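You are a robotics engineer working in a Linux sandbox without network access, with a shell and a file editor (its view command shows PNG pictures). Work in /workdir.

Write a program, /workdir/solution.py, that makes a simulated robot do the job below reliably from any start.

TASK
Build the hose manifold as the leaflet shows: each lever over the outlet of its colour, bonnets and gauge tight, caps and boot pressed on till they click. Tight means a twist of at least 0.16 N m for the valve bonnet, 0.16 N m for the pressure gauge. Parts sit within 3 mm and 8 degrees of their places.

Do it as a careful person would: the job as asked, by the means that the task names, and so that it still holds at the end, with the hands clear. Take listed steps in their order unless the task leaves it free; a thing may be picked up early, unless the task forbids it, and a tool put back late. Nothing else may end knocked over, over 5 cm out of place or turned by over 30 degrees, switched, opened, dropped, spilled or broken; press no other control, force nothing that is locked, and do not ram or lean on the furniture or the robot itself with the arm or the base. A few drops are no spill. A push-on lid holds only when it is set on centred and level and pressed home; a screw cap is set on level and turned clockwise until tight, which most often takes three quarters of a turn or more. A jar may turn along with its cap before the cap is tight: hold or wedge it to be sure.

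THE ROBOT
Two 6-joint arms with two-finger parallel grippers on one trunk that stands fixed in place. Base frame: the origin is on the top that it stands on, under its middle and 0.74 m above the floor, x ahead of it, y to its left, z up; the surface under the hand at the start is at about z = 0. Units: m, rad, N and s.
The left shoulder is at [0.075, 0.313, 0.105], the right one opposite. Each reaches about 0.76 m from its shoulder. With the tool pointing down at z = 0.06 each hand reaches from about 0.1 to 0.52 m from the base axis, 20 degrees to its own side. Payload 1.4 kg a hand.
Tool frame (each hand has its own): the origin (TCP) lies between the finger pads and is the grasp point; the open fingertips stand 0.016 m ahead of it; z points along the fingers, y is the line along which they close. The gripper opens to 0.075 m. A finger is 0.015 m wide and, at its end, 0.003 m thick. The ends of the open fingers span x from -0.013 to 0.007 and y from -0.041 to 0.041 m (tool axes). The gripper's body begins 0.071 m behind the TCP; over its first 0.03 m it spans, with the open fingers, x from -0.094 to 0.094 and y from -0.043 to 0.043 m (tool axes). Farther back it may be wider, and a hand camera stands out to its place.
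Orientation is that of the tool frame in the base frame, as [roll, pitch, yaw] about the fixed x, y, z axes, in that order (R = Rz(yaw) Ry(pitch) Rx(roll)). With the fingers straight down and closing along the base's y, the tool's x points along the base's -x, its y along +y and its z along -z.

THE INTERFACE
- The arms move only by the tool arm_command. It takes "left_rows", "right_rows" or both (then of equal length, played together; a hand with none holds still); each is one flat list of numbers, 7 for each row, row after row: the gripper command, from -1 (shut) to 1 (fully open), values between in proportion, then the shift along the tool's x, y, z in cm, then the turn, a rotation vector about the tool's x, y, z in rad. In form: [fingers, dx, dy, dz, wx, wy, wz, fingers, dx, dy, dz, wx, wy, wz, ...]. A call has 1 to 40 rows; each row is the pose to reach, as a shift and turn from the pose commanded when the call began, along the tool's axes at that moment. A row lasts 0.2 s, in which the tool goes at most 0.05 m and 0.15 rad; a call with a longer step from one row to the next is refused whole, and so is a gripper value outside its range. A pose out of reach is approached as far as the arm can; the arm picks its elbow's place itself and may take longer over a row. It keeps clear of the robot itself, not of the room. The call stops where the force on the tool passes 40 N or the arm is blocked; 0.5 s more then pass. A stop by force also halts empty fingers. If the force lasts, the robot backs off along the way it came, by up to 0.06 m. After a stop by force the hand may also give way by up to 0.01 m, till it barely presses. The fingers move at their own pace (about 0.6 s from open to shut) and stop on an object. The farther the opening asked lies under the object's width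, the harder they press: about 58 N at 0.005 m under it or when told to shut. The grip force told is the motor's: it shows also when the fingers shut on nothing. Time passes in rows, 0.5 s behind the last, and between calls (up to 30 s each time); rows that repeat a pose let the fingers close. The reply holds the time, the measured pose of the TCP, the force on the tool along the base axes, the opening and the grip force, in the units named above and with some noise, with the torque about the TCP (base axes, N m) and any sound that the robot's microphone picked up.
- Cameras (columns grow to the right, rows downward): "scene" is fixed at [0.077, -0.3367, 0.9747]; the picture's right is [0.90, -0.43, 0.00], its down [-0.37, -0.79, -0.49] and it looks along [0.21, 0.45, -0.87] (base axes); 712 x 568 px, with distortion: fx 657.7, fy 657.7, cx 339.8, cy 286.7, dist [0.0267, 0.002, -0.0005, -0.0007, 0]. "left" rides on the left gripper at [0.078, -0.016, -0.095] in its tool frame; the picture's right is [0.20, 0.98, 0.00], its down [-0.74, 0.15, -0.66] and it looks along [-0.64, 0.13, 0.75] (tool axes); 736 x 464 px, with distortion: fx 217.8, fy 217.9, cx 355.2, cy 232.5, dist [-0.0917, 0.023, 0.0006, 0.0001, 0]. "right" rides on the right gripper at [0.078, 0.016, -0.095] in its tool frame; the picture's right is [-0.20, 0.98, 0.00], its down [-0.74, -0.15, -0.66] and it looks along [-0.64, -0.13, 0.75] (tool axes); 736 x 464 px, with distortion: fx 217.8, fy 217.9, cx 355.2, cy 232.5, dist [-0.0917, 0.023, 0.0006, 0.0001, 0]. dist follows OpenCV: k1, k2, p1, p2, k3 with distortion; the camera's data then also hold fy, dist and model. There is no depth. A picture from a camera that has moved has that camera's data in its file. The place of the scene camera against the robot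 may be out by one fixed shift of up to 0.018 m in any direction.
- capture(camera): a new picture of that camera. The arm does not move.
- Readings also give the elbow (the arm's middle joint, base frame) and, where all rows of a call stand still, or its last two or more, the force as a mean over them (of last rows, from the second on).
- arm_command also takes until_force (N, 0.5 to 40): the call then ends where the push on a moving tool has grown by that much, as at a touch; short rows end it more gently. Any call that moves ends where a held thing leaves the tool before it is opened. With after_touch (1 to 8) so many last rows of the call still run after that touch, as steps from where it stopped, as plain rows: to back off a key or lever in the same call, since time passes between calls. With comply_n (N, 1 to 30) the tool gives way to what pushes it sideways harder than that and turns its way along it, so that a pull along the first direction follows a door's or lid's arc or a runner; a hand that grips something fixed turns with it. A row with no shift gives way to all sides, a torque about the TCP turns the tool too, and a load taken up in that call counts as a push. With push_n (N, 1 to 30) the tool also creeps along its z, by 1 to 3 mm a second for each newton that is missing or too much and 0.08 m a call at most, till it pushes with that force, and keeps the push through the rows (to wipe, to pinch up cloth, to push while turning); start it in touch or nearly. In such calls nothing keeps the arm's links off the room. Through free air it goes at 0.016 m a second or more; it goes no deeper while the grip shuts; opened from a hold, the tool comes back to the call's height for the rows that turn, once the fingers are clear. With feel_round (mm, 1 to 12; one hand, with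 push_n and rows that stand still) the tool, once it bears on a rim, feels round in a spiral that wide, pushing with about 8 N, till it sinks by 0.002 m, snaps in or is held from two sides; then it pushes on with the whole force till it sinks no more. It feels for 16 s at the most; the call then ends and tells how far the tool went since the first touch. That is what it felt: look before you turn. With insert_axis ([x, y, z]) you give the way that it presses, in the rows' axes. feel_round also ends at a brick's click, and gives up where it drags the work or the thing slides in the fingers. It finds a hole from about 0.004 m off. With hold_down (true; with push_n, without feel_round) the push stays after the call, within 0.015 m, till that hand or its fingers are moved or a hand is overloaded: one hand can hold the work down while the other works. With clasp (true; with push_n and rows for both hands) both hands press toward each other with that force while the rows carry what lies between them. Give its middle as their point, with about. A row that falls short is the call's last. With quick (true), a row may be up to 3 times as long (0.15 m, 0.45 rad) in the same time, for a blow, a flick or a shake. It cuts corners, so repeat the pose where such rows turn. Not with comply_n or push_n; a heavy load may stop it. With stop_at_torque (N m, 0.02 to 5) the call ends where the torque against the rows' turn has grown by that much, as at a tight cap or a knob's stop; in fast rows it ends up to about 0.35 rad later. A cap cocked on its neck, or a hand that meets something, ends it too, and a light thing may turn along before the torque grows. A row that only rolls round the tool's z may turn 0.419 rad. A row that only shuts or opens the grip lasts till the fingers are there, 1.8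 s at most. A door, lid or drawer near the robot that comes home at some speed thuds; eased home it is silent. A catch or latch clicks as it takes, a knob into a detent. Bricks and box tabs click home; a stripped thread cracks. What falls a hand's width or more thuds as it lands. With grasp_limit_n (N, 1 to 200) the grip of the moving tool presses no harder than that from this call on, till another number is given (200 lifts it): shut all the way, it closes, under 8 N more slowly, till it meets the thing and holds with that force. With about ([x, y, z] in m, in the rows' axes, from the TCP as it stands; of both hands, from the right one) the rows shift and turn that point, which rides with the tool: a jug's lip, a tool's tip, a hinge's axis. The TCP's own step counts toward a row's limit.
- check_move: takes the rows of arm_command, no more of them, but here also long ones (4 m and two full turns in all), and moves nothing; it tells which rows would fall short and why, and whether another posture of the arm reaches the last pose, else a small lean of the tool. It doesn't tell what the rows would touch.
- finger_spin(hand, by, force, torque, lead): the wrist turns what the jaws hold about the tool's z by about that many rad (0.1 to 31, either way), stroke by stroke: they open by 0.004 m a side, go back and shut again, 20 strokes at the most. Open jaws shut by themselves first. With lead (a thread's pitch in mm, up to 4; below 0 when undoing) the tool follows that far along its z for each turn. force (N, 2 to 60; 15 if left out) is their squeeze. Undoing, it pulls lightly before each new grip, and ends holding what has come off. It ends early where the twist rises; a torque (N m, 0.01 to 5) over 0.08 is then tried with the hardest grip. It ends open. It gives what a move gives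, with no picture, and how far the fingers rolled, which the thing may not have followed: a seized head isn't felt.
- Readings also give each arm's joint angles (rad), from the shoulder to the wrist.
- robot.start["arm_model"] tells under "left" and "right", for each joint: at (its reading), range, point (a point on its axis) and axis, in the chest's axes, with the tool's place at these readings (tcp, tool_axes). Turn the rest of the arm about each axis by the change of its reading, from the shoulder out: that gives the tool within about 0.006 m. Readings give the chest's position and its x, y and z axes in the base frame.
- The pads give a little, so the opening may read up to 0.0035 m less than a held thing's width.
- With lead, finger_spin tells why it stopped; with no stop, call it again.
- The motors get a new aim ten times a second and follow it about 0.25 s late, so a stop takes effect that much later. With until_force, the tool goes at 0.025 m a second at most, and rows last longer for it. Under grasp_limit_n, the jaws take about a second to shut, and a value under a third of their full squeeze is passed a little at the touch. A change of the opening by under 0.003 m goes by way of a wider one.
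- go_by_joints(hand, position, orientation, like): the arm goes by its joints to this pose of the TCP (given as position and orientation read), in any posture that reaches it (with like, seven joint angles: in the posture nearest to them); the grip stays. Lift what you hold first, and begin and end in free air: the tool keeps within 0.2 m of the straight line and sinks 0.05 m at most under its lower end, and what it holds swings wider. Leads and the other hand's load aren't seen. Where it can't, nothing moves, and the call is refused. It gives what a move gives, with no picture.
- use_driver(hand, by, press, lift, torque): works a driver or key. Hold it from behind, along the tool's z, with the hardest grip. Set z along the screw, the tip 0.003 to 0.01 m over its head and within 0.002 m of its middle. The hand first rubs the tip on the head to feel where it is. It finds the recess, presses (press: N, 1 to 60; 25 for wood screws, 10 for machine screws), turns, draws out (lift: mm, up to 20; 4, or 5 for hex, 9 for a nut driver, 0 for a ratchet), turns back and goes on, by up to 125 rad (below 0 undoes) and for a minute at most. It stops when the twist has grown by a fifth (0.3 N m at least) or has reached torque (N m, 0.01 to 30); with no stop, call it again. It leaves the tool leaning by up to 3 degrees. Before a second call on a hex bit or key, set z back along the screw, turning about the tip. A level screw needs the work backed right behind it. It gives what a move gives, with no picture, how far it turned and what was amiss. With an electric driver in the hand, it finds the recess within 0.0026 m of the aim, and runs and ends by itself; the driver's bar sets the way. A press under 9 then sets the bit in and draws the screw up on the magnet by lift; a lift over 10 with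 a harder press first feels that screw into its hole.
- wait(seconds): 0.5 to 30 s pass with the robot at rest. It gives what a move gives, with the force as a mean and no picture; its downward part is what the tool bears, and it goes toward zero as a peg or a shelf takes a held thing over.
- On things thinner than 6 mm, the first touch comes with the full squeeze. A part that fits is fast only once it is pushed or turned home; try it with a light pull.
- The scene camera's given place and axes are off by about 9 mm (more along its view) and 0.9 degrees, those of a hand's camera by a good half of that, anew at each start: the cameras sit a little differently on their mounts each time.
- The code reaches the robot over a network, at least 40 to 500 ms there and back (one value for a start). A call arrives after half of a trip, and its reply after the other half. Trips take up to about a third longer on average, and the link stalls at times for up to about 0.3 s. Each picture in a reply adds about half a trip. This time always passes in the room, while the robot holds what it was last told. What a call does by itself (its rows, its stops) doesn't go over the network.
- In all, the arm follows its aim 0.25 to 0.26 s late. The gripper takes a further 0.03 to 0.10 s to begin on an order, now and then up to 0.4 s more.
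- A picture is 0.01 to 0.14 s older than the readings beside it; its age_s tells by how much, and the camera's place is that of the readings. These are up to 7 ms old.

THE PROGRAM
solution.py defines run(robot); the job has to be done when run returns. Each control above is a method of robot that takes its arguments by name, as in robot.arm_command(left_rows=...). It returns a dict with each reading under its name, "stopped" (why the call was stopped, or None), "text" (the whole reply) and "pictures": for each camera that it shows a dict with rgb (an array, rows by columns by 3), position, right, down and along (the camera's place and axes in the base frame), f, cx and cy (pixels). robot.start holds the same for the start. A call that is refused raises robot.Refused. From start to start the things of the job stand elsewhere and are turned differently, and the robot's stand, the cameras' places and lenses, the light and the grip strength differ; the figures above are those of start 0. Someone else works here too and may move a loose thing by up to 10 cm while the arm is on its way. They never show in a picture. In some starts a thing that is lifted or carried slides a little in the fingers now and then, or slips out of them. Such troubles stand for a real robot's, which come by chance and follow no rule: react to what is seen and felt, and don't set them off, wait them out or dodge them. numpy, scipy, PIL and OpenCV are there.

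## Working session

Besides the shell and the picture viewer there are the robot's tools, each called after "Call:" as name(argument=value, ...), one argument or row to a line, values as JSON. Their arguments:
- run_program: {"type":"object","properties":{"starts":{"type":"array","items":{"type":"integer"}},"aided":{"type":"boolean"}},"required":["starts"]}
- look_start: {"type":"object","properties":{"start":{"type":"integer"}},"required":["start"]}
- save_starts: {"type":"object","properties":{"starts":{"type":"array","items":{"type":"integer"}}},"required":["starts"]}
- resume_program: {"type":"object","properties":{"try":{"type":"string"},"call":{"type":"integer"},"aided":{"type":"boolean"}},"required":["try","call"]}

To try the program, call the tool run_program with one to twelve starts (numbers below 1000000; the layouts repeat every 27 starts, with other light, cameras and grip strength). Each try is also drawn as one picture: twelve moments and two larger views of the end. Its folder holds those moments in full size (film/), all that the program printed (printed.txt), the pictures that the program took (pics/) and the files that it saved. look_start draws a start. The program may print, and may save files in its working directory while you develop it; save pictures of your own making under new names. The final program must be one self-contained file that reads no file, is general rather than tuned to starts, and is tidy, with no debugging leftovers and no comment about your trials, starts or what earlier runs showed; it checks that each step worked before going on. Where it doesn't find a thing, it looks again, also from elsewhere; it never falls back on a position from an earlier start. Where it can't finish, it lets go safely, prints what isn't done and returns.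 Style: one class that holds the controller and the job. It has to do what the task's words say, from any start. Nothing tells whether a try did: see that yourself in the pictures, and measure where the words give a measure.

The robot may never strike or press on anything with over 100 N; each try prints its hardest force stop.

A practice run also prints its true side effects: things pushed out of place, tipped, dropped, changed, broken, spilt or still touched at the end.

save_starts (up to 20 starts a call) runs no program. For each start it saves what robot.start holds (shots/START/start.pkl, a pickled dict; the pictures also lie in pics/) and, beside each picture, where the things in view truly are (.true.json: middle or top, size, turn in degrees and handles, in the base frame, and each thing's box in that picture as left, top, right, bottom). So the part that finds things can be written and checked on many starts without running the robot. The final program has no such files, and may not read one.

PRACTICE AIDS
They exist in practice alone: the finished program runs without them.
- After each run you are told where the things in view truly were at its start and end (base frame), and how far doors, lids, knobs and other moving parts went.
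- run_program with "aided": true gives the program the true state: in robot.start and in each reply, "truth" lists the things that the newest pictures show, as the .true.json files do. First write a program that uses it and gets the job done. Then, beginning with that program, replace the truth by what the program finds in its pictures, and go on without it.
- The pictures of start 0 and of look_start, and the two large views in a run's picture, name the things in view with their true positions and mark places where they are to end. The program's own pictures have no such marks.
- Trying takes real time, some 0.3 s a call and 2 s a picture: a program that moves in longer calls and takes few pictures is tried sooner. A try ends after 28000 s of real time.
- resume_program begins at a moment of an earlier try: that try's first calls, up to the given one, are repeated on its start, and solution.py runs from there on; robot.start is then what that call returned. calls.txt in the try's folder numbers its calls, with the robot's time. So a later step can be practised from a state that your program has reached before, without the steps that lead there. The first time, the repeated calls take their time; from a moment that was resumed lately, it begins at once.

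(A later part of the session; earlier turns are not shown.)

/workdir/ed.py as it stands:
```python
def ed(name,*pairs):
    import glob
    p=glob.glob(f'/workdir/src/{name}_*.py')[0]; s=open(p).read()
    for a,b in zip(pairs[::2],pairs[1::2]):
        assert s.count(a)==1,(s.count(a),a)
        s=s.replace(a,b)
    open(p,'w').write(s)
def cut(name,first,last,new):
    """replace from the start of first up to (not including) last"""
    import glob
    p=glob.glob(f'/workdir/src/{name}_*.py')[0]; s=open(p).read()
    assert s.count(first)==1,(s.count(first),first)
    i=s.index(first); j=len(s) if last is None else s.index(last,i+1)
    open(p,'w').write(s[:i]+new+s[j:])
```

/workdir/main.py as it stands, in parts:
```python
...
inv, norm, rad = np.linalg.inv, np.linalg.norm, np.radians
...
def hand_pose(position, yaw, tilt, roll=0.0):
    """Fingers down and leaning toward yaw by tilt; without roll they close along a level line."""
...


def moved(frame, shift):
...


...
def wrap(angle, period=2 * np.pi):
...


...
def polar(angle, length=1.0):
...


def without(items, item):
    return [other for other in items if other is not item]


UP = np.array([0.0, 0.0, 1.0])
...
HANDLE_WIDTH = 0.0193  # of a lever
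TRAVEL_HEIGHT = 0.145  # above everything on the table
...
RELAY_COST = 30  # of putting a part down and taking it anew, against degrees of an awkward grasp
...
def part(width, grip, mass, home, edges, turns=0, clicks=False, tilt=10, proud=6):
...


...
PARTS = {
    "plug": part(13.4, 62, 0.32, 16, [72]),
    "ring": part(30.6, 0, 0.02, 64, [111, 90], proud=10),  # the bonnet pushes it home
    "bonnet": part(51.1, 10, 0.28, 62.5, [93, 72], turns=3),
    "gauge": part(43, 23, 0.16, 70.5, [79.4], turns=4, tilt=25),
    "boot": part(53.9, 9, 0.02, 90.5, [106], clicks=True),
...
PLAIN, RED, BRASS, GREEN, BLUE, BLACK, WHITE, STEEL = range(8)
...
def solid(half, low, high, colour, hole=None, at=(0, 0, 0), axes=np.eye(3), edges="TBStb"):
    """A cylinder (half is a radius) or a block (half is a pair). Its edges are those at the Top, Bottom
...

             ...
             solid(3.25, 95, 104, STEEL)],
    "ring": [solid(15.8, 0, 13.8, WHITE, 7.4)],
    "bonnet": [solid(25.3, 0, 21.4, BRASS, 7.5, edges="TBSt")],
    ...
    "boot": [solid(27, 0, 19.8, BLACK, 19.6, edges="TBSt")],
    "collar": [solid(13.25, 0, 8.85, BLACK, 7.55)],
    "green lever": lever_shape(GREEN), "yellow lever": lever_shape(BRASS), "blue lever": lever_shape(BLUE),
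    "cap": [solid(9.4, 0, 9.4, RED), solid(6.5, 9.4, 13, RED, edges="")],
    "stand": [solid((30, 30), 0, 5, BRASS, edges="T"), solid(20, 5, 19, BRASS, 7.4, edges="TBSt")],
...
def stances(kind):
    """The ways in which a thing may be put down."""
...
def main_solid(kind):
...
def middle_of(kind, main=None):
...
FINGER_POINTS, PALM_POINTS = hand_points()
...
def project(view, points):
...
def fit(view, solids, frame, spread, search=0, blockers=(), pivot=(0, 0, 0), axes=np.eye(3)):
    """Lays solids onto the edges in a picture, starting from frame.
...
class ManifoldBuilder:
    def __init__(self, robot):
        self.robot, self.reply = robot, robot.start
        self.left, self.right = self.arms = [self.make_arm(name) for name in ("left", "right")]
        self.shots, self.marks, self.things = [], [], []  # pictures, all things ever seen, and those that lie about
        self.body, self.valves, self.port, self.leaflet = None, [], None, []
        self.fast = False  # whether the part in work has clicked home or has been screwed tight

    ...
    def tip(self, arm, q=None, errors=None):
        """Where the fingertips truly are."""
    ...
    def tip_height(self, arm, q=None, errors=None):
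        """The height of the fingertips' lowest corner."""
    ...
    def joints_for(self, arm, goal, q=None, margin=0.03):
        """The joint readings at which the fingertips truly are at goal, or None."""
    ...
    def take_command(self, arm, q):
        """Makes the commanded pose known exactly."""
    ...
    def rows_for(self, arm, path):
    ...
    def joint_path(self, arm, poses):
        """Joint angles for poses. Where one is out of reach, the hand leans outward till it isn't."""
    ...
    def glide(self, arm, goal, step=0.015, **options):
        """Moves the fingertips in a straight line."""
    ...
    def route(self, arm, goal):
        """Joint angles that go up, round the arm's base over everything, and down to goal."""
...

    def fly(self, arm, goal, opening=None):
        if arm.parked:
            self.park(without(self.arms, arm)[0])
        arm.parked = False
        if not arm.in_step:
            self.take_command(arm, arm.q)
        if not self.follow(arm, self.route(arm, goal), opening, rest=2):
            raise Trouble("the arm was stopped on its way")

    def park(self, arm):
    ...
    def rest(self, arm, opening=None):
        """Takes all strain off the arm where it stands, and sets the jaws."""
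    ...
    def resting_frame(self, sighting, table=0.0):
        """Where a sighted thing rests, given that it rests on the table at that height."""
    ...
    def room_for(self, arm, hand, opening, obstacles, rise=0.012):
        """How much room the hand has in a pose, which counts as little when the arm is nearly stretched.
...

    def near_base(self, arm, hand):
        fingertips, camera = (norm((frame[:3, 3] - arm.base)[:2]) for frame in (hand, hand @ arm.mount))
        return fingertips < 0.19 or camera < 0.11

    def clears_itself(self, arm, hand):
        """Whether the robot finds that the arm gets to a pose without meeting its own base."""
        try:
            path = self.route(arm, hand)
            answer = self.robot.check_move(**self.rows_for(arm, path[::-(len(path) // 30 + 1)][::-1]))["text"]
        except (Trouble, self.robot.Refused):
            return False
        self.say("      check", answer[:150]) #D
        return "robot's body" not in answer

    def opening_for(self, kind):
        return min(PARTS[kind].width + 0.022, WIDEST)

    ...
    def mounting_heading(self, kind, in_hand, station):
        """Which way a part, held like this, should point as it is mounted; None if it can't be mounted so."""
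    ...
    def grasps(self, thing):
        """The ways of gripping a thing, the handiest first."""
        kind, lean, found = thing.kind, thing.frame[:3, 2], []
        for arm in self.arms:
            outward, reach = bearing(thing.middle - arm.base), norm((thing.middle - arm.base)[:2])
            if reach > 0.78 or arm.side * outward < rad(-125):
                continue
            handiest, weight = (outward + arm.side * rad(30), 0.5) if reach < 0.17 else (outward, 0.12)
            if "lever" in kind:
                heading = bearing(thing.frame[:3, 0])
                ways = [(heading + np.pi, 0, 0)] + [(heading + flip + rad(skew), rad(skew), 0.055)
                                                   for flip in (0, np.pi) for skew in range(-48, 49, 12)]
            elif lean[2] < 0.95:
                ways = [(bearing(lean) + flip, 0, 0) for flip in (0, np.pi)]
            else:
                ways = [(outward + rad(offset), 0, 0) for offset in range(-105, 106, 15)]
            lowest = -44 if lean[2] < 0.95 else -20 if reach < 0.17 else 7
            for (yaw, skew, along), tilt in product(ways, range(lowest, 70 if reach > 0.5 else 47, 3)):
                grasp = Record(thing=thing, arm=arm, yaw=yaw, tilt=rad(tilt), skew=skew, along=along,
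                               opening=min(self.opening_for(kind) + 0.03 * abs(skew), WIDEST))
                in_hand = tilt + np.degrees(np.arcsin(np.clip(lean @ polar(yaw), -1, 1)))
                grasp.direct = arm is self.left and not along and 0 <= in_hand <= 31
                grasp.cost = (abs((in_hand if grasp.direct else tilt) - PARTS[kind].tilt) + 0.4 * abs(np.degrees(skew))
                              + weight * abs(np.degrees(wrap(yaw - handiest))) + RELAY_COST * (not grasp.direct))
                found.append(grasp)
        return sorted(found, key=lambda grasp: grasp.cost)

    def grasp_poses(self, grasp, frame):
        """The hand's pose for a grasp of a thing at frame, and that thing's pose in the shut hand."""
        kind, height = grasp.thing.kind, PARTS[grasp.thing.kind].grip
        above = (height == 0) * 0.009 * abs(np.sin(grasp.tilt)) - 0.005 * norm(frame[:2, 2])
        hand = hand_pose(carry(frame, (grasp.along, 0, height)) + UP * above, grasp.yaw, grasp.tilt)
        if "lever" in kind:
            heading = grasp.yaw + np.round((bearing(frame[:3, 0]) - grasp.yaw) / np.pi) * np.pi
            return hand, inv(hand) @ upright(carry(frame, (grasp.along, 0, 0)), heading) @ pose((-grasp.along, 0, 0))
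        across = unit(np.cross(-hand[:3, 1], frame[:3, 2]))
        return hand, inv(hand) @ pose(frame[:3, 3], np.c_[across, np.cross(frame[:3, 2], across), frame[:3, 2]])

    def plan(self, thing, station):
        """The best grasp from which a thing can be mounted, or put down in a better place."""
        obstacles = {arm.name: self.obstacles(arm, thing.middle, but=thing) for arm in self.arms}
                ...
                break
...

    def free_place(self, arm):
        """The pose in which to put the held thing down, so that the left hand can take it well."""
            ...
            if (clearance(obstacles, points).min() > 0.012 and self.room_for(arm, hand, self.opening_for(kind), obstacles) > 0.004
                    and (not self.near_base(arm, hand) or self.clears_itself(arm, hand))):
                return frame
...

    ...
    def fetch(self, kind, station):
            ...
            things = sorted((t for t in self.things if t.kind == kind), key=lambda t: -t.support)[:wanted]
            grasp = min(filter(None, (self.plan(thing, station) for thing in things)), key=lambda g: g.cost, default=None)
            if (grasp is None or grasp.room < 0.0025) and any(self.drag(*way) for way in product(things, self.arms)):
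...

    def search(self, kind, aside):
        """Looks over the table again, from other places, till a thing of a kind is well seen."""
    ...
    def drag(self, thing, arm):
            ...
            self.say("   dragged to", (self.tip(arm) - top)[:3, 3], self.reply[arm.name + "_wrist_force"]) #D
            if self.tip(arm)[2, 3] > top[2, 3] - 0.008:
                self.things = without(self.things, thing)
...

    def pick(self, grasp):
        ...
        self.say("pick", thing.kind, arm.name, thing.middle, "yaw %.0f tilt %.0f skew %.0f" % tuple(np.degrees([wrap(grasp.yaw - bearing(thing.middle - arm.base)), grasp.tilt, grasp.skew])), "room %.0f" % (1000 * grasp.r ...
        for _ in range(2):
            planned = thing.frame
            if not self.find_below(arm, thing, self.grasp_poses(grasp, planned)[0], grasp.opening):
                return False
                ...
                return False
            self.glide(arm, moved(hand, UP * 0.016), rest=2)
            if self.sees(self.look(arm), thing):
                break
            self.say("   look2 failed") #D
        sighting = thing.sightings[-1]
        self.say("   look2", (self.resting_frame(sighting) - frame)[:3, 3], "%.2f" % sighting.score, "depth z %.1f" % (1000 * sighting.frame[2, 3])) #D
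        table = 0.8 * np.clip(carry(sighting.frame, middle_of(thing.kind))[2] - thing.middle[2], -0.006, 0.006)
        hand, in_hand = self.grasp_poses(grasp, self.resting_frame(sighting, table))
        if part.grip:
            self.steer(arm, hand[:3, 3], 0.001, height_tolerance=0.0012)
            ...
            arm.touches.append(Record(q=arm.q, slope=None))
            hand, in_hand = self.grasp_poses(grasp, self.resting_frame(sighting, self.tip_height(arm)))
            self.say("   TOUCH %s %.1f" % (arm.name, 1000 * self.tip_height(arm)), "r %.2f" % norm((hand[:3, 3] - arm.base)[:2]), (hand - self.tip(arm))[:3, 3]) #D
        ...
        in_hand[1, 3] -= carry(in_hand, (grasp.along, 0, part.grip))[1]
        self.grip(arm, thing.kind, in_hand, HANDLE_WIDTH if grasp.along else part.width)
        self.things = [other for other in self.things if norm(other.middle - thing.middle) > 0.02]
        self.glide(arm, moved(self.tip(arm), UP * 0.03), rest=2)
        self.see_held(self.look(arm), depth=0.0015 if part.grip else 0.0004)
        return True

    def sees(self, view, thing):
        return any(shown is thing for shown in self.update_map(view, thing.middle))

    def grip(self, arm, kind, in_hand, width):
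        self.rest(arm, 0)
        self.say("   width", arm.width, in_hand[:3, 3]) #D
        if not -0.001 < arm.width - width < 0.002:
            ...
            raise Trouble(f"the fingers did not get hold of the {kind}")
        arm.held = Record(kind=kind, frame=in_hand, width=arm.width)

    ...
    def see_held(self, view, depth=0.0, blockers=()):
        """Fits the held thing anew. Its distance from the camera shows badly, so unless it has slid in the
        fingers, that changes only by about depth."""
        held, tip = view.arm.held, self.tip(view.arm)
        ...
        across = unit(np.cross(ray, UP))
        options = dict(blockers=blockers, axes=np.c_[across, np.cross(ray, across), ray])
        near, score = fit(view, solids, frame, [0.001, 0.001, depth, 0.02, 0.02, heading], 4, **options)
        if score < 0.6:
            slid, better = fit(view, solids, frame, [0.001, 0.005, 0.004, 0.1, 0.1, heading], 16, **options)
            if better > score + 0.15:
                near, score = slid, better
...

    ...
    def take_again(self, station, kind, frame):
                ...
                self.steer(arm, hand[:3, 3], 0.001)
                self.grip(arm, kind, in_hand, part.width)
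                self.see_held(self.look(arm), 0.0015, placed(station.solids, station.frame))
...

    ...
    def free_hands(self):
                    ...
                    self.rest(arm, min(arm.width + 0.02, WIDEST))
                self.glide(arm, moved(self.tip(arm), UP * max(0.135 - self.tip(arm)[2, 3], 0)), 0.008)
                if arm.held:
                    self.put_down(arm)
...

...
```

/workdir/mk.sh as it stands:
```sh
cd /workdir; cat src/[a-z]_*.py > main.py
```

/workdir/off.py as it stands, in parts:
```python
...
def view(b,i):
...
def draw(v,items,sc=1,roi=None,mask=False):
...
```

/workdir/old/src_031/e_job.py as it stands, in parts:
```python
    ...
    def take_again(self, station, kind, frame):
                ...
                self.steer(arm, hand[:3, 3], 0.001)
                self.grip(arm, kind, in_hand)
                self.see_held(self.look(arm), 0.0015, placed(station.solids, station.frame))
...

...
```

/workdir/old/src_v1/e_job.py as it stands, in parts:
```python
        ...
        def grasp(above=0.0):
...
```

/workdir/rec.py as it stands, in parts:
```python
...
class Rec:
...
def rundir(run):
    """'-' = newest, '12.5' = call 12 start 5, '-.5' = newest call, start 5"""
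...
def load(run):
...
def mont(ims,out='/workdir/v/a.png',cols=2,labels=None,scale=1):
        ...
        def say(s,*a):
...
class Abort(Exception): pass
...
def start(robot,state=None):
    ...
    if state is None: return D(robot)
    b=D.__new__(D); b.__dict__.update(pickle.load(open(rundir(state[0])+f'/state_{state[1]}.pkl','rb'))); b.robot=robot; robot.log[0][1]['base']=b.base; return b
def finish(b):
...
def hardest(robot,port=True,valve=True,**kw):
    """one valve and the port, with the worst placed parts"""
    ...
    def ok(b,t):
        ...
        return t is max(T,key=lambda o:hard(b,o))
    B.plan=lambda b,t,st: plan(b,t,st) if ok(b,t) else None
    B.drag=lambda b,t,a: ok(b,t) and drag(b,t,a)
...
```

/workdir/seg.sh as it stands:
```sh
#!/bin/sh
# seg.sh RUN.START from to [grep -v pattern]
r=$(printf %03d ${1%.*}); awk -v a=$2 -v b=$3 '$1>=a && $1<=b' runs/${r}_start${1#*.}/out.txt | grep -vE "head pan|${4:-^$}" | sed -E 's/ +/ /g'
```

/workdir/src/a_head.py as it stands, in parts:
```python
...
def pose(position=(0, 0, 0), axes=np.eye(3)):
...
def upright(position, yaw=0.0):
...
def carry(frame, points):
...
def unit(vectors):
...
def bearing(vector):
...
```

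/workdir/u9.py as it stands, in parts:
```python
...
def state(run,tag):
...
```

```bash
cd /workdir; cat > u11.py <<'EOF'
from u9 import *
import re
def data(runs):
    D={}
    for run in runs:
        d=rundir(run); txt=open(d+'/out.txt').read().split('\n'); tags=re.findall(r'checkpoint (\w+)','\n'.join(txt))
        b=state(run,tags[-1]); b.left.held=b.right.held=None; cur=None
        for l in txt:
            m=re.search(r'pick (\w+ lever|\w+) .* (direct|relay)',l)
            if m: kind=m[1]; direct=m[2]=='direct'; cur=None; first=True
            m=re.search(r'^(\d+) +width (\S+) \[(.*)\]',l)
            if m and float(m[2])>0.005: cur=np.array(m[3].split(),float)*MM; cnt=0
            m=re.search(r'^(\d+) +held ',l)
            if m and cur is not None and PARTS[kind].grip==0 and cnt<2 and (direct or 'lever' not in kind):
                cnt+=1; v=view(b,int(m[1])); tip=b.tip(v.arm)
                if cnt==1: inh=inv(tip)@upright(carry(tip,cur),bearing(tip[:3,0]))
                v.colours=None; D.setdefault(kind.split()[-1],[]).append((v,tip@inh,kind)); b.L[int(m[1])][2]['pictures'][v.arm.name].pop('rgb')
    return D
def evaluate(S,items,depth=0):
    R=[]
    for v,fr,kind in items:
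        ray=unit(fr[:3,3]-v.pose[:3,3]); ac=unit(np.cross(ray,UP)); ax=np.c_[ac,np.cross(ray,ac),ray]
        f,s=fit(v,S,fr,[.001,.001,depth,.02,.02,.03*('lever' in kind)],4,axes=ax); R.append((s,*((f-fr)[:3,3]@ax)[1:]*1000))
    return np.array(R)
if __name__=='__main__':
    D=data(['36.%d'%k for k in (55,59,60,61,64,74,75,76,77)])
    M={'ring':(lambda p:[solid(p[0],p[1],p[2],WHITE,p[3])],[15.8,0,13.8,7.4]),
       'collar':(lambda p:[solid(p[0],p[1],p[2],BLACK,p[3])],[13.25,0,8.85,7.55]),
       'cap':(lambda p:[solid(p[0],p[1],p[2],RED),solid(6.5,p[2],p[3],RED,edges="")],[9.4,0,9.4,13])}
    for k,(mk,p) in M.items():
        p=np.array(p,float); best=evaluate(mk(p),D[k])[:,0].mean(); print(k,len(D[k]),'before %.2f'%best,np.median(evaluate(mk(p),D[k],.004),0))
        for step in (.4,.4,.2,.2):
            for e in [*np.eye(4),np.array([0,1,-1,0]),np.array([1,-1,1,-1])]:
                for sg in (1,-1):
                    q=p+sg*step*e; s=evaluate(mk(q),D[k])[:,0].mean()
                    if s>best: best,p=s,q; break
        r=evaluate(mk(p),D[k],.004); print(p,'%.2f'%best,np.median(r,0),r.std(0))
    ims=[]
    for k in ('cap','lever'):
        for v,fr,kind in D[k][:6]:
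            ray=unit(fr[:3,3]-v.pose[:3,3]); ac=unit(np.cross(ray,UP)); ax=np.c_[ac,np.cross(ray,ac),ray]
            f,s=fit(v,SHAPES[kind],fr,[.001,.001,0,.02,.02,.03*('lever' in kind)],4,axes=ax); px=project(v,fr[:3,3]+UP*.005); h=24 if k=='cap' else 40
            ims.append(draw(v,[(SHAPES[kind],f)],240/h/2,(px[0]-h,px[1]-h,2*h,2*h)))
    mont(ims,cols=6)
EOF
export OMP_NUM_THREADS=1 OPENBLAS_NUM_THREADS=1; time python3 u11.py
```

```text
ring 18 before 0.65 [ 0.7737 -0.4138  2.4823]
[15.4  0.6 13.8  7.2] 0.75 [ 0.7985 -0.1446 -1.0437] [0.1072 0.959  1.4666]
collar 20 before 0.44 [ 0.4835 -1.0047  4.1841]
[13.05  1.    8.25  7.55] 0.63 [ 0.6393 -0.8691 -2.0087] [0.0782 0.4514 1.5838]
cap 14 before 0.68 [ 0.6702 -0.3534  0.4823]
[ 9.4  0.4  9.6 13.2] 0.69 [ 0.6802 -0.0765 -0.2325] [0.1378 0.2977 1.5623]
real	0m23.410s
user	0m23.160s
sys	0m0.244s
```

View /workdir/v/a.png

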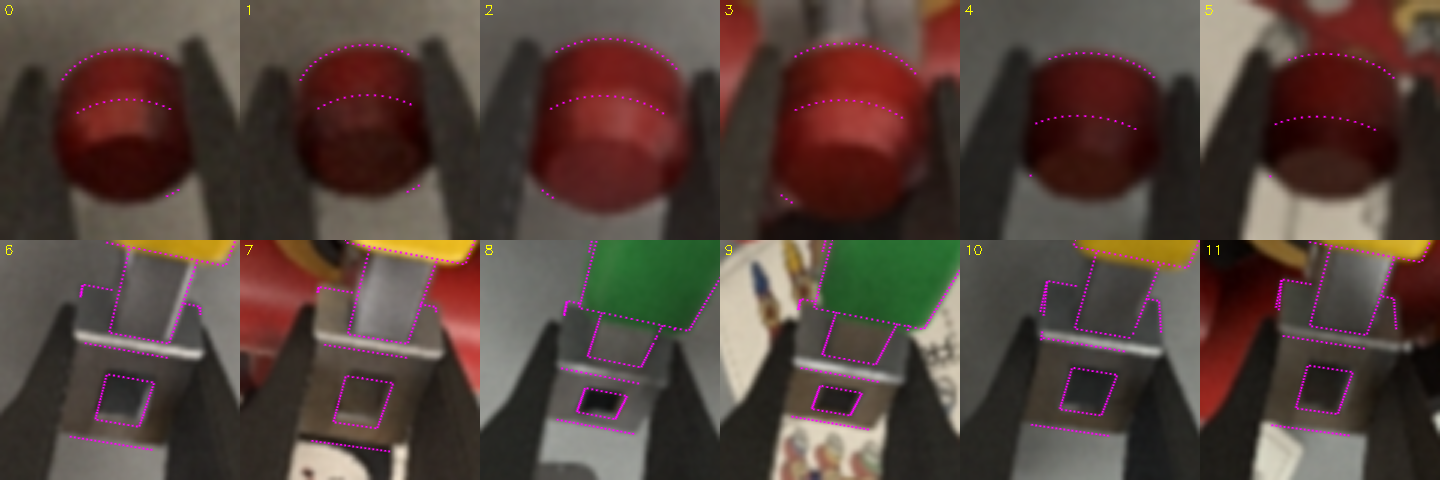

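```bash
cd /workdir; cat > s3.py <<'EOF'
import re,glob,sys,numpy as np
R={}
for f in sorted(sum((glob.glob(f'runs/{int(r):03d}_*/out.txt') for r in sys.argv[1:]),[])):
    key=None
    for l in open(f):
        m=re.search(r'peck (?:\w+ (lever)|(\w+)) (\d+) (\d+) .*?\[(.*?)\]',l)
        if m:
            k=(m[1] or m[2])+m[3]; z=float(m[5].split()[2])
            if m[4]=='0': R.setdefault(k,[]).append([])
            R[k][-1].append(z)
for k,v in R.items(): print(k,'n=%d first-try=%d'%(len(v),sum(len(x)==1 for x in v)),' '.join('%d(%.0f)'%(len(x),x[0]) for x in v if len(x)>1))
EOF
python3 s3.py 36; cat > u12.py <<'EOF'
from u11 import *
D=data(['36.%d'%k for k in (55,60,64,74,76,77)])
mk=lambda p:[solid(p[0],p[1],p[2],RED),solid(p[4],p[2],p[3],RED,edges="T")]; p=np.array([9.4,.3,9.4,13.4,6.5]); k='cap'; best=0
for step in (.4,.4,.2,.2):
    for e in np.eye(5):
        for sg in (1,-1):
            q=p+sg*step*e; s=evaluate(mk(q),D[k])[:,0].mean()
            if s>best: best,p=s,q; break
r=evaluate(mk(p),D[k],.004); print(p,'%.2f'%best,np.median(r,0),r.std(0))
for k,S in (('collar',[solid(13.1,.7,8.3,BLACK,7.55)]),('ring',[solid(15.5,.5,13.7,WHITE,7.3)])):
    r=evaluate(S,D[k],.004); print(k,evaluate(S,D[k]).mean(0),np.median(r,0),r.std(0))
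EOF
python3 u12.py; ./seg.sh 36.60 420 482 "steer|touch 0|TRUTH|station" | cut -c1-120
```

```text
plug72 n=9 first-try=8 4(-3)
ring111 n=9 first-try=8 2(0)
ring90 n=9 first-try=9 
bonnet93 n=9 first-try=8 2(-4)
bonnet72 n=9 first-try=4 2(-2) 2(-4) 2(-2) 2(-3) 2(-4)
gauge79 n=9 first-try=6 2(-3) 2(-3) 2(-1)
boot106 n=9 first-try=7 2(-1) 2(0)
collar111 n=7 first-try=3 5(-5) 4(-2) 2(-4) 11(-4)
collar90 n=7 first-try=7 
lever120 n=6 first-try=6 
lever111 n=6 first-try=5 2(-2)
cap120 n=6 first-try=5 2(-2)
[ 9.6  0.5  9.8 12.6  6.5] 0.70 [ 0.7407 -0.0608  0.2021] [0.1286 0.3192 1.4479]
collar [ 0.6291 -0.9206 -0.    ] [ 0.6258 -0.9108 -0.8646] [0.079  0.5056 1.5446]
ring [ 0.765  -0.4092 -0.    ] [ 0.7884 -0.0465 -0.6491] [0.0929 1.0268 1.118 ]
421 TOUCH left 2.6 r 0.45 [-0.1 -0.7 0.4]
422 width 0.025 [0.1 0.0 2.6]
424 SLID
424 held 0.59 [-7.0 1.1 9.3] axis [-3.8 61.2]
426 held 0.44 [-7.0 1.2 9.3] axis [-78.6 8.1]
434 held 0.50 [-7.0 1.2 9.3] axis [-41.1 1.2]
439 peck collar 111 0 (0, 0) [0.1 -0.2 -4.6] lag [35.3]
441 SLID
441 held 0.50 [-7.1 1.5 9.1] axis [-95.0 -45.7]
447 peck collar 111 1 (0, 0) [0.2 -0.3 -5.0] lag [41.5]
456 peck collar 111 2 (1, 0) [0.2 -0.6 -4.8] lag [32.0]
460 peck collar 111 3 (-1, 0) [-0.1 0.1 -4.7] lag [37.3]
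469 peck collar 111 4 (2, 0) [2.2 -0.7 -5.3] lag [32.5]
471 held 0.53 [-6.9 1.3 9.3] axis [-26.7 4.6]
472 >> stopped in row 2 (left hand): the force on the tool passed its limit at 40 N (the readings are from after the sto
479 peck collar 90 0 (0, 0) [4.7 0.5 -8.9] lag [31.4]
482 CHECK collar 0.98 [-0.3 0.0 -1.3] heading 0.0 0.95 0.98 0.25 0.16 0.21
482 == checkpoint collar_green
482 ===== green lever green t=863 real=1121
```

```bash
cd /workdir; cat > p2.py <<'EOF'
from ed import *
ed('b','"ring": [solid(15.8, 0, 13.8, WHITE, 7.4)],','"ring": [solid(15.5, 0.5, 13.7, WHITE, 7.3)],',
'"collar": [solid(13.25, 0, 8.85, BLACK, 7.55)],','"collar": [solid(13.1, 0.7, 8.3, BLACK, 7.55)],',
'"cap": [solid(9.4, 0, 9.4, RED), solid(6.5, 9.4, 13, RED, edges="")],','"cap": [solid(9.5, 0.5, 9.7, RED), solid(6.5, 9.7, 12.8, RED, edges="T")],')
ed('e','''        options = dict(blockers=blockers, axes=np.c_[across, np.cross(ray, across), ray])
        near, score = fit(view, solids, frame, [0.001, 0.001, depth, 0.02, 0.02, heading], 4, **options)
        if score < 0.6:
            slid, better = fit(view, solids, frame, [0.001, 0.005, 0.004, 0.1, 0.1, heading], 16, **options)
''','''        near, score = fit(view, solids, frame, [0.001, 0.001, depth, 0.02, 0.02, heading], 4, blockers,
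                          axes=np.c_[across, np.cross(ray, across), ray])
        if score < 0.6:
            slid, better = fit(view, solids, frame, [0.0007, 0.0007, 0.006, 0.1, 0.1, heading], 16, blockers,
                               pivot=(held.along, 0, PARTS[held.kind].grip))
''',
'''        """Fits the held thing anew. Its distance from the camera shows badly, so unless it has slid in the
        fingers, that changes only by about depth."""''','''        """Fits the held thing anew. Its distance from the camera shows badly, so unless it has slid down in the
        fingers, that changes only by about depth."""''',
'''        above = (height == 0) * 0.009 * abs(np.sin(grasp.tilt)) - 0.005 * norm(frame[:2, 2])
        hand = hand_pose(carry(frame, (grasp.along, 0, height)) + UP * above, grasp.yaw, grasp.tilt)
''','''        above = (height == 0) * 0.009 * abs(np.sin(grasp.tilt)) - 0.005 * norm(frame[:2, 2])
        beyond = polar(grasp.yaw, (0.004 if height else 0.008) * np.sin(grasp.tilt) * (frame[2, 2] > 0.95))
        hand = hand_pose(carry(frame, (grasp.along, 0, height)) + UP * above + beyond, grasp.yaw, grasp.tilt)
''',
'''        table = 0.8 * np.clip(carry(sighting.frame, middle_of(thing.kind))[2] - thing.middle[2], -0.006, 0.006)
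        hand, in_hand = self.grasp_poses(grasp, self.resting_frame(sighting, table))
''','''        hand, in_hand = self.grasp_poses(grasp, self.close_frame(thing, 0.0, 0.0035))
''',
'self.grasp_poses(grasp, self.resting_frame(sighting, self.tip_height(arm)))','self.grasp_poses(grasp, self.close_frame(thing, self.tip_height(arm), 0.001))',
'''        sighting = thing.sightings[-1]
        self.say("   look2"''','''        sighting = thing.sightings[-1] #D
        self.say("   look2"''',
'self.grip(arm, thing.kind, in_hand, HANDLE_WIDTH if grasp.along else part.width)','self.grip(arm, thing.kind, in_hand, grasp.along)',
'self.grip(arm, kind, in_hand, part.width)','self.grip(arm, kind, in_hand)',
'''    def grip(self, arm, kind, in_hand, width):
        self.rest(arm, 0)
''','''    def grip(self, arm, kind, in_hand, along=0.0):
        width = HANDLE_WIDTH if along else PARTS[kind].width
        self.rest(arm, 0)
''','Record(kind=kind, frame=in_hand, width=arm.width)','Record(kind=kind, frame=in_hand, width=arm.width, along=along)',
'''    def sees(self, view, thing):''','''    def close_frame(self, thing, table, doubt):
        """Where a thing rests by its last sighting, on a table at about that height. The flatter the camera looks at
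        it, the more its size in the picture counts instead."""
        sighting = thing.sightings[-1]
        middle = carry(sighting.frame, middle_of(thing.kind))
        steepness = (sighting.view.pose[2, 3] - middle[2]) / sighting.distance
        by_size = np.clip(middle[2] - thing.middle[2], -0.008, 0.008)
        return self.resting_frame(sighting, table + (by_size - table) / (1 + (0.0025 * steepness / doubt) ** 2))

    def sees(self, view, thing):''',
'''            path = self.route(arm, hand)
            answer = self.robot.check_move(**self.rows_for(arm, path[::-(len(path) // 30 + 1)][::-1]))["text"]
''','''            path = self.route(arm, hand)
            around = [self.joints_for(arm, moved(hand, polar(angle, 0.009) - UP * 0.004), path[-1], 0) for angle in rad(range(0, 360, 60))]
            path = path[::-(len(path) // 30 + 1)][::-1] + [q for q in around if q is not None]
            answer = self.robot.check_move(**self.rows_for(arm, path))["text"]
''','''that the arm gets to a pose without meeting''','''that the arm gets to a pose, and round it, without meeting''',
'if self.tip(arm)[2, 3] > top[2, 3] - 0.008:','if self.tip_height(arm) > 0.5 * main_solid(thing.kind).high - 0.002:')
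ed('c','''        if not arm.in_step:
            self.take_command(arm, arm.q)
''','''        if not arm.in_step:
            self.rise(arm)
            self.take_command(arm, arm.q)
''','''    def fly(self, arm, goal, opening=None):''','''    def rise(self, arm):
        self.glide(arm, moved(self.tip(arm), UP * max(TRAVEL_HEIGHT - self.tip(arm)[2, 3], 0)), 0.01)

    def fly(self, arm, goal, opening=None):''')
ed('e','''                self.glide(arm, moved(self.tip(arm), UP * max(0.135 - self.tip(arm)[2, 3], 0)), 0.008)
''','''                self.rise(arm)
''')
EOF
python3 p2.py; sh mk.sh; cat > solution.py <<'EOF'
import sys; sys.path.insert(0,'/workdir')
from main import *
import rec
def run(robot):
    b=rec.start(robot); b.say=lambda *a:0; a=b.left; b.park(a); out=open('grid.txt','w')
    for kind,P in (('plug',(0.149,0.292)),('plug',(0.152,0.332)),('plug',(0.122,0.418)),('bonnet',(0.167,0.373)),('ring',(0.16,0.3))):
        t=Record(kind=kind,frame=pose((*P,0)),middle=np.array([*P,0.01])); print(kind,P,file=out); o=bearing(t.middle-a.base)
        for tilt in (-14,-5,4,10,19,28):
            s=''
            for off in range(-105,106,15):
                g=Record(thing=t,arm=a,yaw=o+rad(off),tilt=rad(tilt),along=0); h=b.grasp_poses(g,t.frame)[0]
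                s+='-' if b.joints_for(a,h) is None else 'O' if b.clears_itself(a,h) else 'x'
            print('%3d'%tilt,s,file=out,flush=True)
EOF
```

```text
(no output)
```

Call:
run_program(
  starts=[67],
)

```text
start 67: the program ran to its end; ended at 104 s after 305 calls; force stops 0; side effects: none; picture: runs/037_start67/film.png
truly, at the start (base frame, m): manifold body middle [0.474, 0.2, 0.04], turned -88.0 degrees; valve plug middle [0.149, 0.292, 0.052], turned 91.0 degrees; gland ring middle [0.324, 0.465, 0.007], turned -163.0 degrees; spacer collar middle [0.292, 0.049, 0.005], turned -144.0 degrees; valve lever middle [0.227, -0.227, 0.008], turned -161.0 degrees; valve plug middle [0.358, 0.401, 0.052], turned 150.0 degrees; gland ring middle [0.264, 0.183, 0.007], turned -42.0 degrees; spacer collar middle [0.218, -0.06, 0.005], turned -44.0 degrees; valve lever middle [0.44, -0.28, 0.008], turned -23.0 degrees; gland ring middle [0.259, 0.392, 0.007], turned -110.0 degrees; spacer collar middle [0.471, 0.038, 0.005], turned -4.0 degrees; valve lever middle [0.513, -0.095, 0.008], turned -15.0 degrees; valve bonnet middle [0.442, 0.581, 0.011], turned -53.0 degrees; stem cap middle [0.316, -0.005, 0.007], turned -61.0 degrees; valve bonnet middle [0.167, 0.373, 0.011], turned -137.0 degrees; stem cap middle [0.632, -0.229, 0.007], turned 12.0 degrees
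truly, at the end (base frame, m): manifold body middle [0.474, 0.2, 0.04], turned -88.0 degrees; valve plug middle [0.149, 0.292, 0.052], turned 91.0 degrees; gland ring middle [0.324, 0.465, 0.007], turned -163.0 degrees; spacer collar middle [0.292, 0.049, 0.005], turned -144.0 degrees; valve lever middle [0.227, -0.227, 0.008], turned -161.0 degrees; valve plug middle [0.358, 0.401, 0.052], turned 150.0 degrees; gland ring middle [0.264, 0.183, 0.007], turned -42.0 degrees; spacer collar middle [0.218, -0.06, 0.005], turned -44.0 degrees; valve lever middle [0.44, -0.28, 0.008], turned -23.0 degrees; valve plug middle [0.562, 0.451, 0.052], turned -115.0 degrees; gland ring middle [0.259, 0.392, 0.007], turned -110.0 degrees; spacer collar middle [0.471, 0.038, 0.005], turned -4.0 degrees; valve lever middle [0.513, -0.095, 0.008], turned -15.0 degrees; valve bonnet middle [0.442, 0.581, 0.011], turned -53.0 degrees; stem cap middle [0.316, -0.005, 0.007], turned -61.0 degrees; valve bonnet middle [0.167, 0.373, 0.011], turned -137.0 degrees
```

```bash
cd /workdir; cat runs/037_start67/grid.txt
```

```text
plug (0.149, 0.292)
-14 xxxxxxxxOxxxxxx
 -5 xxxxxxxxxxxxxxx
  4 xxxxxxxxxxxxxxx
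 10 xOxxxxxxxxxxxOx
 19 -xxOOxxxxxOOxx-
 28 ---xxxxxxxxx---
plug (0.152, 0.332)
-14 xxxxxxxxOOxxxxx
 -5 xxxxxxxxOOxxxxx
  4 xxxxxxxxxxxxxxx
 10 OxxxxxxxxxxxxxO
 19 xxxOxxxxxxxOxxx
 28 --xxxxxxxxxxx--
plug (0.122, 0.418)
-14 xxOOOOOOOOxxxxx
 -5 xxOOOOOOOOxxxxx
  4 xxOOOxxxOxxxOxx
 10 xxxOOxxxOxxxxxO
 19 xxxxOxxxxxxxxxx
 28 -xxxxxxxxxxxxx-
bonnet (0.167, 0.373)
-14 xxOOxxxxOOOOxxx
 -5 xxxOxxxxxOOOxxx
  4 xxxxxxxxxOOxxxx
 10 xxxxxxxxxxxxxxx
 19 xxxxxxxxxxxxxxx
 28 -xxxxxxxxxxxxx-
ring (0.16, 0.3)
-14 xxxxxxxxxOxxxxx
 -5 xxxxxxxxxxxxxxx
  4 xxxxxxxxxxxxxxx
 10 OxxxxxxxxxxxxxO
 19 xxxOxxxxxxxOxxx
 28 --xxxxxxxxxxx--
```

```bash
cd /workdir; cat > p3.py <<'EOF'
from ed import *
cut('e','    def near_base(','    def opening_for(','''    def room_by_robot(self, arm, hand):
        """How far the hand can stray from a pose near one of the arms' bases before the robot would meet itself."""
        if all(norm((hand[:3, 3] - a.base)[:2]) > 0.19 and norm(((hand @ arm.mount)[:3, 3] - a.base)[:2]) > 0.11 for a in self.arms):
            return 1.0
        try:
            path = self.route(arm, hand)
            path = path[::-(len(path) // 18 + 1)][::-1]
            rooms = [-1] * len(path)
            for room, stray in ((-1, 0.003), (0.003, 0.009)):
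                for angle, height in product(rad([45, 135, 225, 315]), (0.018, -stray / 2)):
                    path += self.joint_path(arm, [moved(hand, polar(angle, stray) + UP * height)])
                    rooms.append(room)
            answer = self.robot.check_move(**self.rows_for(arm, path))["text"]
        except (Trouble, self.robot.Refused):
            return -1
        short = re.search(r"fall short: row (\\d+)", answer)
        self.say("      check", len(path), answer[:90]) #D
        return rooms[int(short[1]) - 1] if short else 0.009

''')
cut('e','    def plan(','    def free_place(','''    def plan(self, things, station):
        """The best grasp by which one of the things can be mounted, or put down in a better place."""
        obstacles = {(id(t), arm.name): self.obstacles(arm, t.middle, but=t) for t, arm in product(things, self.arms)}
        best, headings = None, {}
        for grasp in sorted((grasp for thing in things for grasp in self.grasps(thing)), key=lambda grasp: grasp.cost):
            if best and grasp.cost > best.cost:
                break
            arm, thing, (hand, in_hand) = grasp.arm, grasp.thing, self.grasp_poses(grasp, grasp.thing.frame)
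            room = self.room_for(arm, hand, grasp.opening, obstacles[id(thing), arm.name])
            if room < 0.001:
                continue
            if grasp.direct and (id(thing), grasp.tilt) not in headings:
                headings[id(thing), grasp.tilt] = self.mounting_heading(thing.kind, in_hand, station)
            heading = headings[id(thing), grasp.tilt] if grasp.direct else None
            if heading is None and all(carry(stance @ inv(in_hand), PALM_POINTS)[:, 2].min() < 0 for stance in stances(thing.kind)):
                continue
            cost = grasp.cost + 2 * RELAY_COST * (grasp.direct and heading is None)
            if not best or cost + tightness(room) < best.cost:
                room = min(room, self.room_by_robot(arm, hand))
            if room >= 0.001 and (not best or cost + tightness(room) < best.cost):
                best = Record(**{**vars(grasp), "cost": cost + tightness(room), "room": room, "heading": heading})
        return best

''')
ed('e','''and (not self.near_base(arm, hand) or self.clears_itself(arm, hand))):''','''and self.room_by_robot(arm, hand) > 0.004):''',
'''grasp = min(filter(None, (self.plan(thing, station) for thing in things)), key=lambda g: g.cost, default=None)''','''grasp = self.plan(things, station)''',
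'''        """The ways of gripping a thing, the handiest first."""
        kind, lean, found = thing.kind, thing.frame[:3, 2], []
''','''        """The ways of gripping a thing. Each costs the more, the more awkward it is and the more it is like one
        that was tried there in vain."""
        kind, lean = thing.kind, thing.frame[:3, 2]
''',
'''            handiest, weight = (outward + arm.side * rad(30), 0.5) if reach < 0.17 else (outward, 0.12)
''','''            tried = [g for g in self.tried if g.arm is arm and norm(g.thing.middle - thing.middle) < 0.03]
''',
'''                grasp.cost = (abs((in_hand if grasp.direct else tilt) - PARTS[kind].tilt) + 0.4 * abs(np.degrees(skew))
                              + weight * abs(np.degrees(wrap(yaw - handiest))) + RELAY_COST * (not grasp.direct))
                found.append(grasp)
        return sorted(found, key=lambda grasp: grasp.cost)
''','''                grasp.cost = (abs((in_hand if grasp.direct else tilt) - PARTS[kind].tilt) + 0.4 * abs(np.degrees(skew))
                              + 0.12 * abs(np.degrees(wrap(yaw - outward))) + RELAY_COST * (not grasp.direct) + 15 * (reach < 0.17)
                              + sum(12 for g in tried if abs(wrap(g.yaw - yaw)) < rad(20) and abs(g.tilt - rad(tilt)) < rad(7)))
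                yield grasp
''',
'''        for _ in range(2):
            planned = thing.frame
''','''        self.tried.append(grasp)
        for _ in range(2):
            planned = thing.frame
''',
'''        self.things = [other for other in self.things if norm(other.middle - thing.middle) > 0.02]
''','''        self.things = [other for other in self.things if norm(other.middle - thing.middle) > 0.02]
        self.tried.clear()
''',
'''            self.glide(arm, moved(hand, UP * 0.016), rest=2)
            if self.sees(''','''            if not self.glide(arm, moved(hand, UP * 0.016), rest=2):
                return False
            if self.sees(''')
ed('c','''        self.fast = False  # whether''','''        self.tried = []  # grasps that were tried since the last one that worked
        self.fast = False  # whether''')
ed('a','''def without(items, item):''','''def tightness(room):
    """What it costs, against degrees of an awkward grasp, if the hand has only so much room."""
    return 2000 * max(0.012 - room, 0) + 8000 * max(0.004 - room, 0)


def without(items, item):''')
s=open('rec.py').read()
s=s.replace("B.plan=lambda b,t,st: plan(b,t,st) if ok(b,t) else None","B.plan=lambda b,T,st: plan(b,[t for t in T if ok(b,t)],st)")
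s=s.replace("b.robot=robot; robot.log[0][1]['base']=b.base; return b","b.robot=robot; robot.log[0][1]['base']=b.base; b.troubles=0; b.__dict__.setdefault('tried',[]); return b")
open('rec.py','w').write(s)
EOF
python3 p3.py; sh mk.sh; python3 -c "import main"; cat > solution.py <<'EOF'
import sys; sys.path.insert(0,'/workdir')
from main import *
import rec
def run(robot): rec.hardest(robot, troubles=3, seconds=900, port=False, only=lambda k,s: k in ('plug','ring','collar') )
EOF
cat > solution.py <<'EOF'
import sys; sys.path.insert(0,'/workdir')
from main import *
import rec
def run(robot): rec.hardest(robot, troubles=2, state=('36.59','boot_port'), only=lambda k,s: k=='collar')
EOF
```

```text
(no output)
```

```bash
cd /workdir; ./seg.sh 36.55 108 128 "steer|touch 0|station" | cut -c1-120; ./seg.sh 36.64 549 580 "steer|touch 0|station"| cut -c1-120; ./seg.sh 36.64 209 226 "steer|touch 0|station"| cut -c1-120; python3 vw.py 4 36.55:110:"(360,170,110)" 36.55:112:"(360,170,110)" 36.55:114:"(360,170,110)" 36.64:216:"(360,170,110)" 36.64:551:"(360,170,110)" 36.64:553:"(360,170,110)" 36.64:566:"(360,170,110)" 36.75:505:"(360,170,160)"; python3 - <<'EOF'
from rec import *
for run,calls,k in (('36.55',(108,110,112,114,118,121),'ring'),('36.64',(549,551,553,555,561,566,573),'cap')):
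    L=load(run)
    for i in calls:
        print(run,i,L[i][0],[(t['centre'][:2]) for t in L[i][2].get('truth') or [] if k in t['name']])
EOF
```

```text
108 CHECK plug 0.97 [0.1 0.4 -1.1] heading 0.0 0.97 0.65 0.53 0.49 0.37 0.29 0.23
108 TRUTH plug [0.393, 0.191, 0.068] -142 0 [0.016, 0.12]
108 == checkpoint plug_yellow
108 ===== ring yellow t=219 real=413
108 pick ring left [509.3 559.9 13.8] yaw 0 tilt 19 skew 0 room 17 direct
110 look1 [-0.5 -1.1 0.0] 0.72
112 look2 failed
114 not seen
116 not seen
118 not seen
118 gone
118 pick ring left [526.9 508.3 13.8] yaw 15 tilt 16 skew 0 room 11 direct
120 look1 [-2.2 1.1 0.0] 0.70
122 look2 [1.0 1.9 0.0] 0.55 depth z 2.6
127 TOUCH left 3.8 r 0.51 [-2.2 -1.5 0.1]
128 width 0.0306 [3.2 0.0 1.6]
549 CHECK yellow lever 0.89 [-0.1 -0.3 -0.8] heading 0.4 0.89 0.88 0.20 0.18
549 TRUTH lever [0.461, 0.183, 0.099] 4 4 [0.088, 0.11]
549 == checkpoint lever_yellow
549 ===== cap yellow t=1096 real=1358
549 pick cap left [411.8 15.6 4.7] yaw -30 tilt 10 skew 0 room 16 direct
551 look1 [-0.3 -0.4 -0.0] 0.94
553 look2 failed
555 not seen
557 not seen
559 not seen
559 gone
559 pick cap left [360.2 7.4 4.7] yaw -15 tilt 13 skew 0 room 5 direct
561 not seen
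563 look1 [0.8 1.0 0.0] 0.89
566 look2 failed
568 not seen
570 look1 [0.3 0.6 0.0] 0.89
573 look2 failed
573 look2 [0.0 0.0 0.0] 0.89 depth z -0.6
209 CHECK bonnet 1.06 [-0.3 -0.5 0.1] heading 0.0 fast 1.06 1.05 0.38 0.38 0.11 0.10 0.04
209 TRUTH bonnet [0.481, 0.426, 0.011] 172 0 [0.0, 0.022]
209 == checkpoint bonnet_yellow
209 ===== gauge port t=433 real=659
210 check left hand would fall short: row 27 (row 27: the arm would meet the robot's body; short by 0.015 m and 0.0 rad;
211 check every row is in reach
211 pick gauge left [169.4 372.1 37.3] yaw 30 tilt 22 skew 0 room 28 direct
214 look1 [-0.7 2.9 0.0] 0.74
216 look2 failed
218 look1 [0.1 2.3 0.0] 0.74
220 look2 failed
220 look2 [-0.0 -0.1 0.0] 0.74 depth z 2.4
223 width 0.0432 [7.5 -0.9 22.3]
225 held 0.74 [7.5 0.1 23.9] axis [1.5 -27.0]
36.55 108 capture [[0.411, 0.477], [0.383, 0.364], [0.51, 0.552]]
36.55 110 capture [[0.411, 0.477], [0.383, 0.364], [0.51, 0.552]]
36.55 112 capture [[0.411, 0.477], [0.383, 0.364], [0.527, 0.503]]
36.55 114 capture [[0.411, 0.477], [0.383, 0.364], [0.527, 0.503]]
36.55 118 capture [[0.411, 0.477], [0.383, 0.364], [0.527, 0.503]]
36.55 121 arm_command [[0.411, 0.477], [0.383, 0.364], [0.527, 0.503]]
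36.64 549 capture [[0.416, 0.019], [0.322, -0.061]]
36.64 551 capture [[0.416, 0.019], [0.322, -0.061]]
36.64 553 capture [[0.365, 0.011], [0.322, -0.061]]
36.64 555 capture [[0.365, 0.011], [0.322, -0.061]]
36.64 561 capture [[0.365, 0.011], [0.322, -0.061]]
36.64 566 capture [[0.365, 0.011], [0.322, -0.061]]
36.64 573 capture [[0.365, 0.011], [0.322, -0.061]]
```

View /workdir/v/a.png

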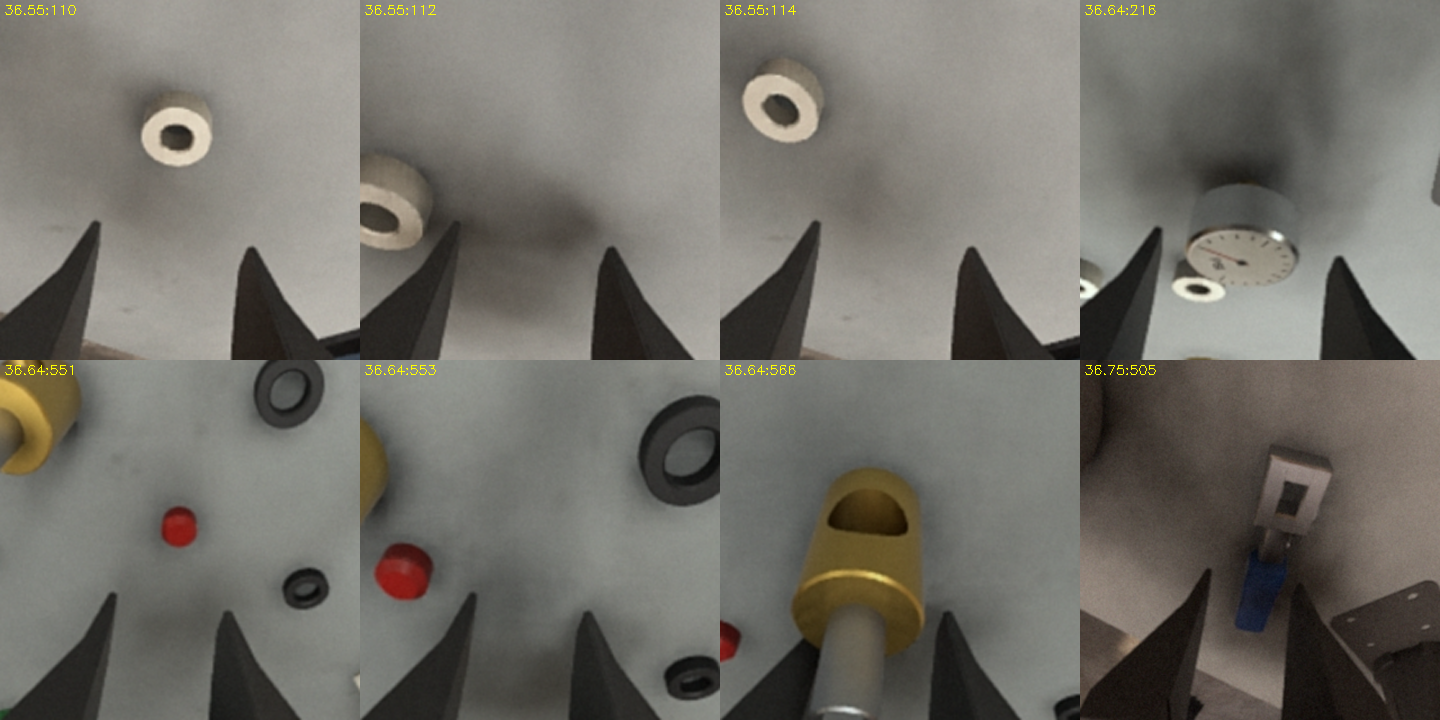

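```bash
cd /workdir; ls runs/036_start76 runs/036_start76/film | tr '\n' ' '; echo; ./seg.sh 36.75 195 276 "steer|touch 0|station" | cut -c1-110 | sed -E 's/stopped in row/row/; s/\(left hand\).*//' | tr '\n' ';'; du -sh runs; df -h /workdir | tail -1
```

```text
runs/036_start76: calls.txt film film.png lags.pkl log.pkl main_copy.txt out.txt pics printed.txt show.pkl solution.py state_bonnet_blue.pkl state_boot_port.pkl state_cap_blue.pkl state_collar_blue.pkl state_gauge_port.pkl state_lever_blue.pkl state_plug_blue.pkl state_ring_blue.pkl state_survey.pkl  runs/036_start76/film: 00_0s.png 01_39s.png 02_76s.png 03_105s.png 04_180s.png 05_264s.png 06_381s.png 07_535s.png 08_739s.png 09_863s.png 10_1008s.png 11_1165s.png 
197 peck bonnet 93 0 (0, 0) [0.4 0.6 -4.2] lag [26.5];199 SLID;199 held 0.73 [1.3 0.7 10.0] axis [4.8 4.1];203 peck bonnet 93 1 (0, 0) [-0.0 0.5 -5.7] lag [21.8];205 held 0.70 [1.2 0.7 9.9] axis [-8.0 -3.4];213 peck bonnet 72 0 (0, 0) [-2.8 1.4 -1.8] lag [27.7];214 twisted [-0.0 -0.7 0.6] [-3.3, 5.3, -3.4];216 pull 0.2 [9.5, -10.6, -2.4];218 screw bonnet 12 60 -60;222 stroke 0.33 0.07 [-0.5 0.8 0.6];226 stroke 0.66 0.10 [-0.9 -0.2 0.5];230 stroke 0.99 0.07 [-0.9 0.1 1.3];234 stroke 1.32 0.08 [-0.7 0.3 0.8];238 stroke 1.65 0.11 [-1.1 -0.7 0.6];242 stroke 1.97 0.08 [-0.6 0.3 0.9];246 stroke 2.30 0.10 [-0.7 0.3 0.7];250 >> row 30 ;251 more 0.08 0.3;252 more 0.08 2.4;253 more 0.08 4.3;254 more 0.08 6.6;255 more 0.08 8.4;256 more 0.10 10.2;256 stroke 2.64 0.10 [-0.3 1.0 1.1];260 >> row 21 ;261 more 0.29 0.1;262 more 0.36 1.3;263 more 0.37 3.1;264 more 0.40 5.3;265 more 0.37 7.1;266 more 0.41 9.0;266 stroke 2.88 0.41 [-1.0 0.2 0.1];270 >> row 3 ;271 more 0.43 0.1;272 more 0.72 0.4;272 tight after 2.88 turns;276 CHECK bonnet 0.88 [-0.5 -0.8 1.2] heading 0.0 fast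 0.87 0.88 0.44 0.45 0.21 0.11 0.08;276 TRUTH bonnet [0.379, -0.015, 0.073] -149 0 [0.062, 0.084];276 == checkpoint bonnet_blue;276 ===== gauge port t=507 real=746;276 pick gauge left [91.5 30.1 37.3] yaw -60 tilt 25 skew 0 room 12 direct;3.6G	runs
/dev/vda        252G  5.2G   76G   7% /
```

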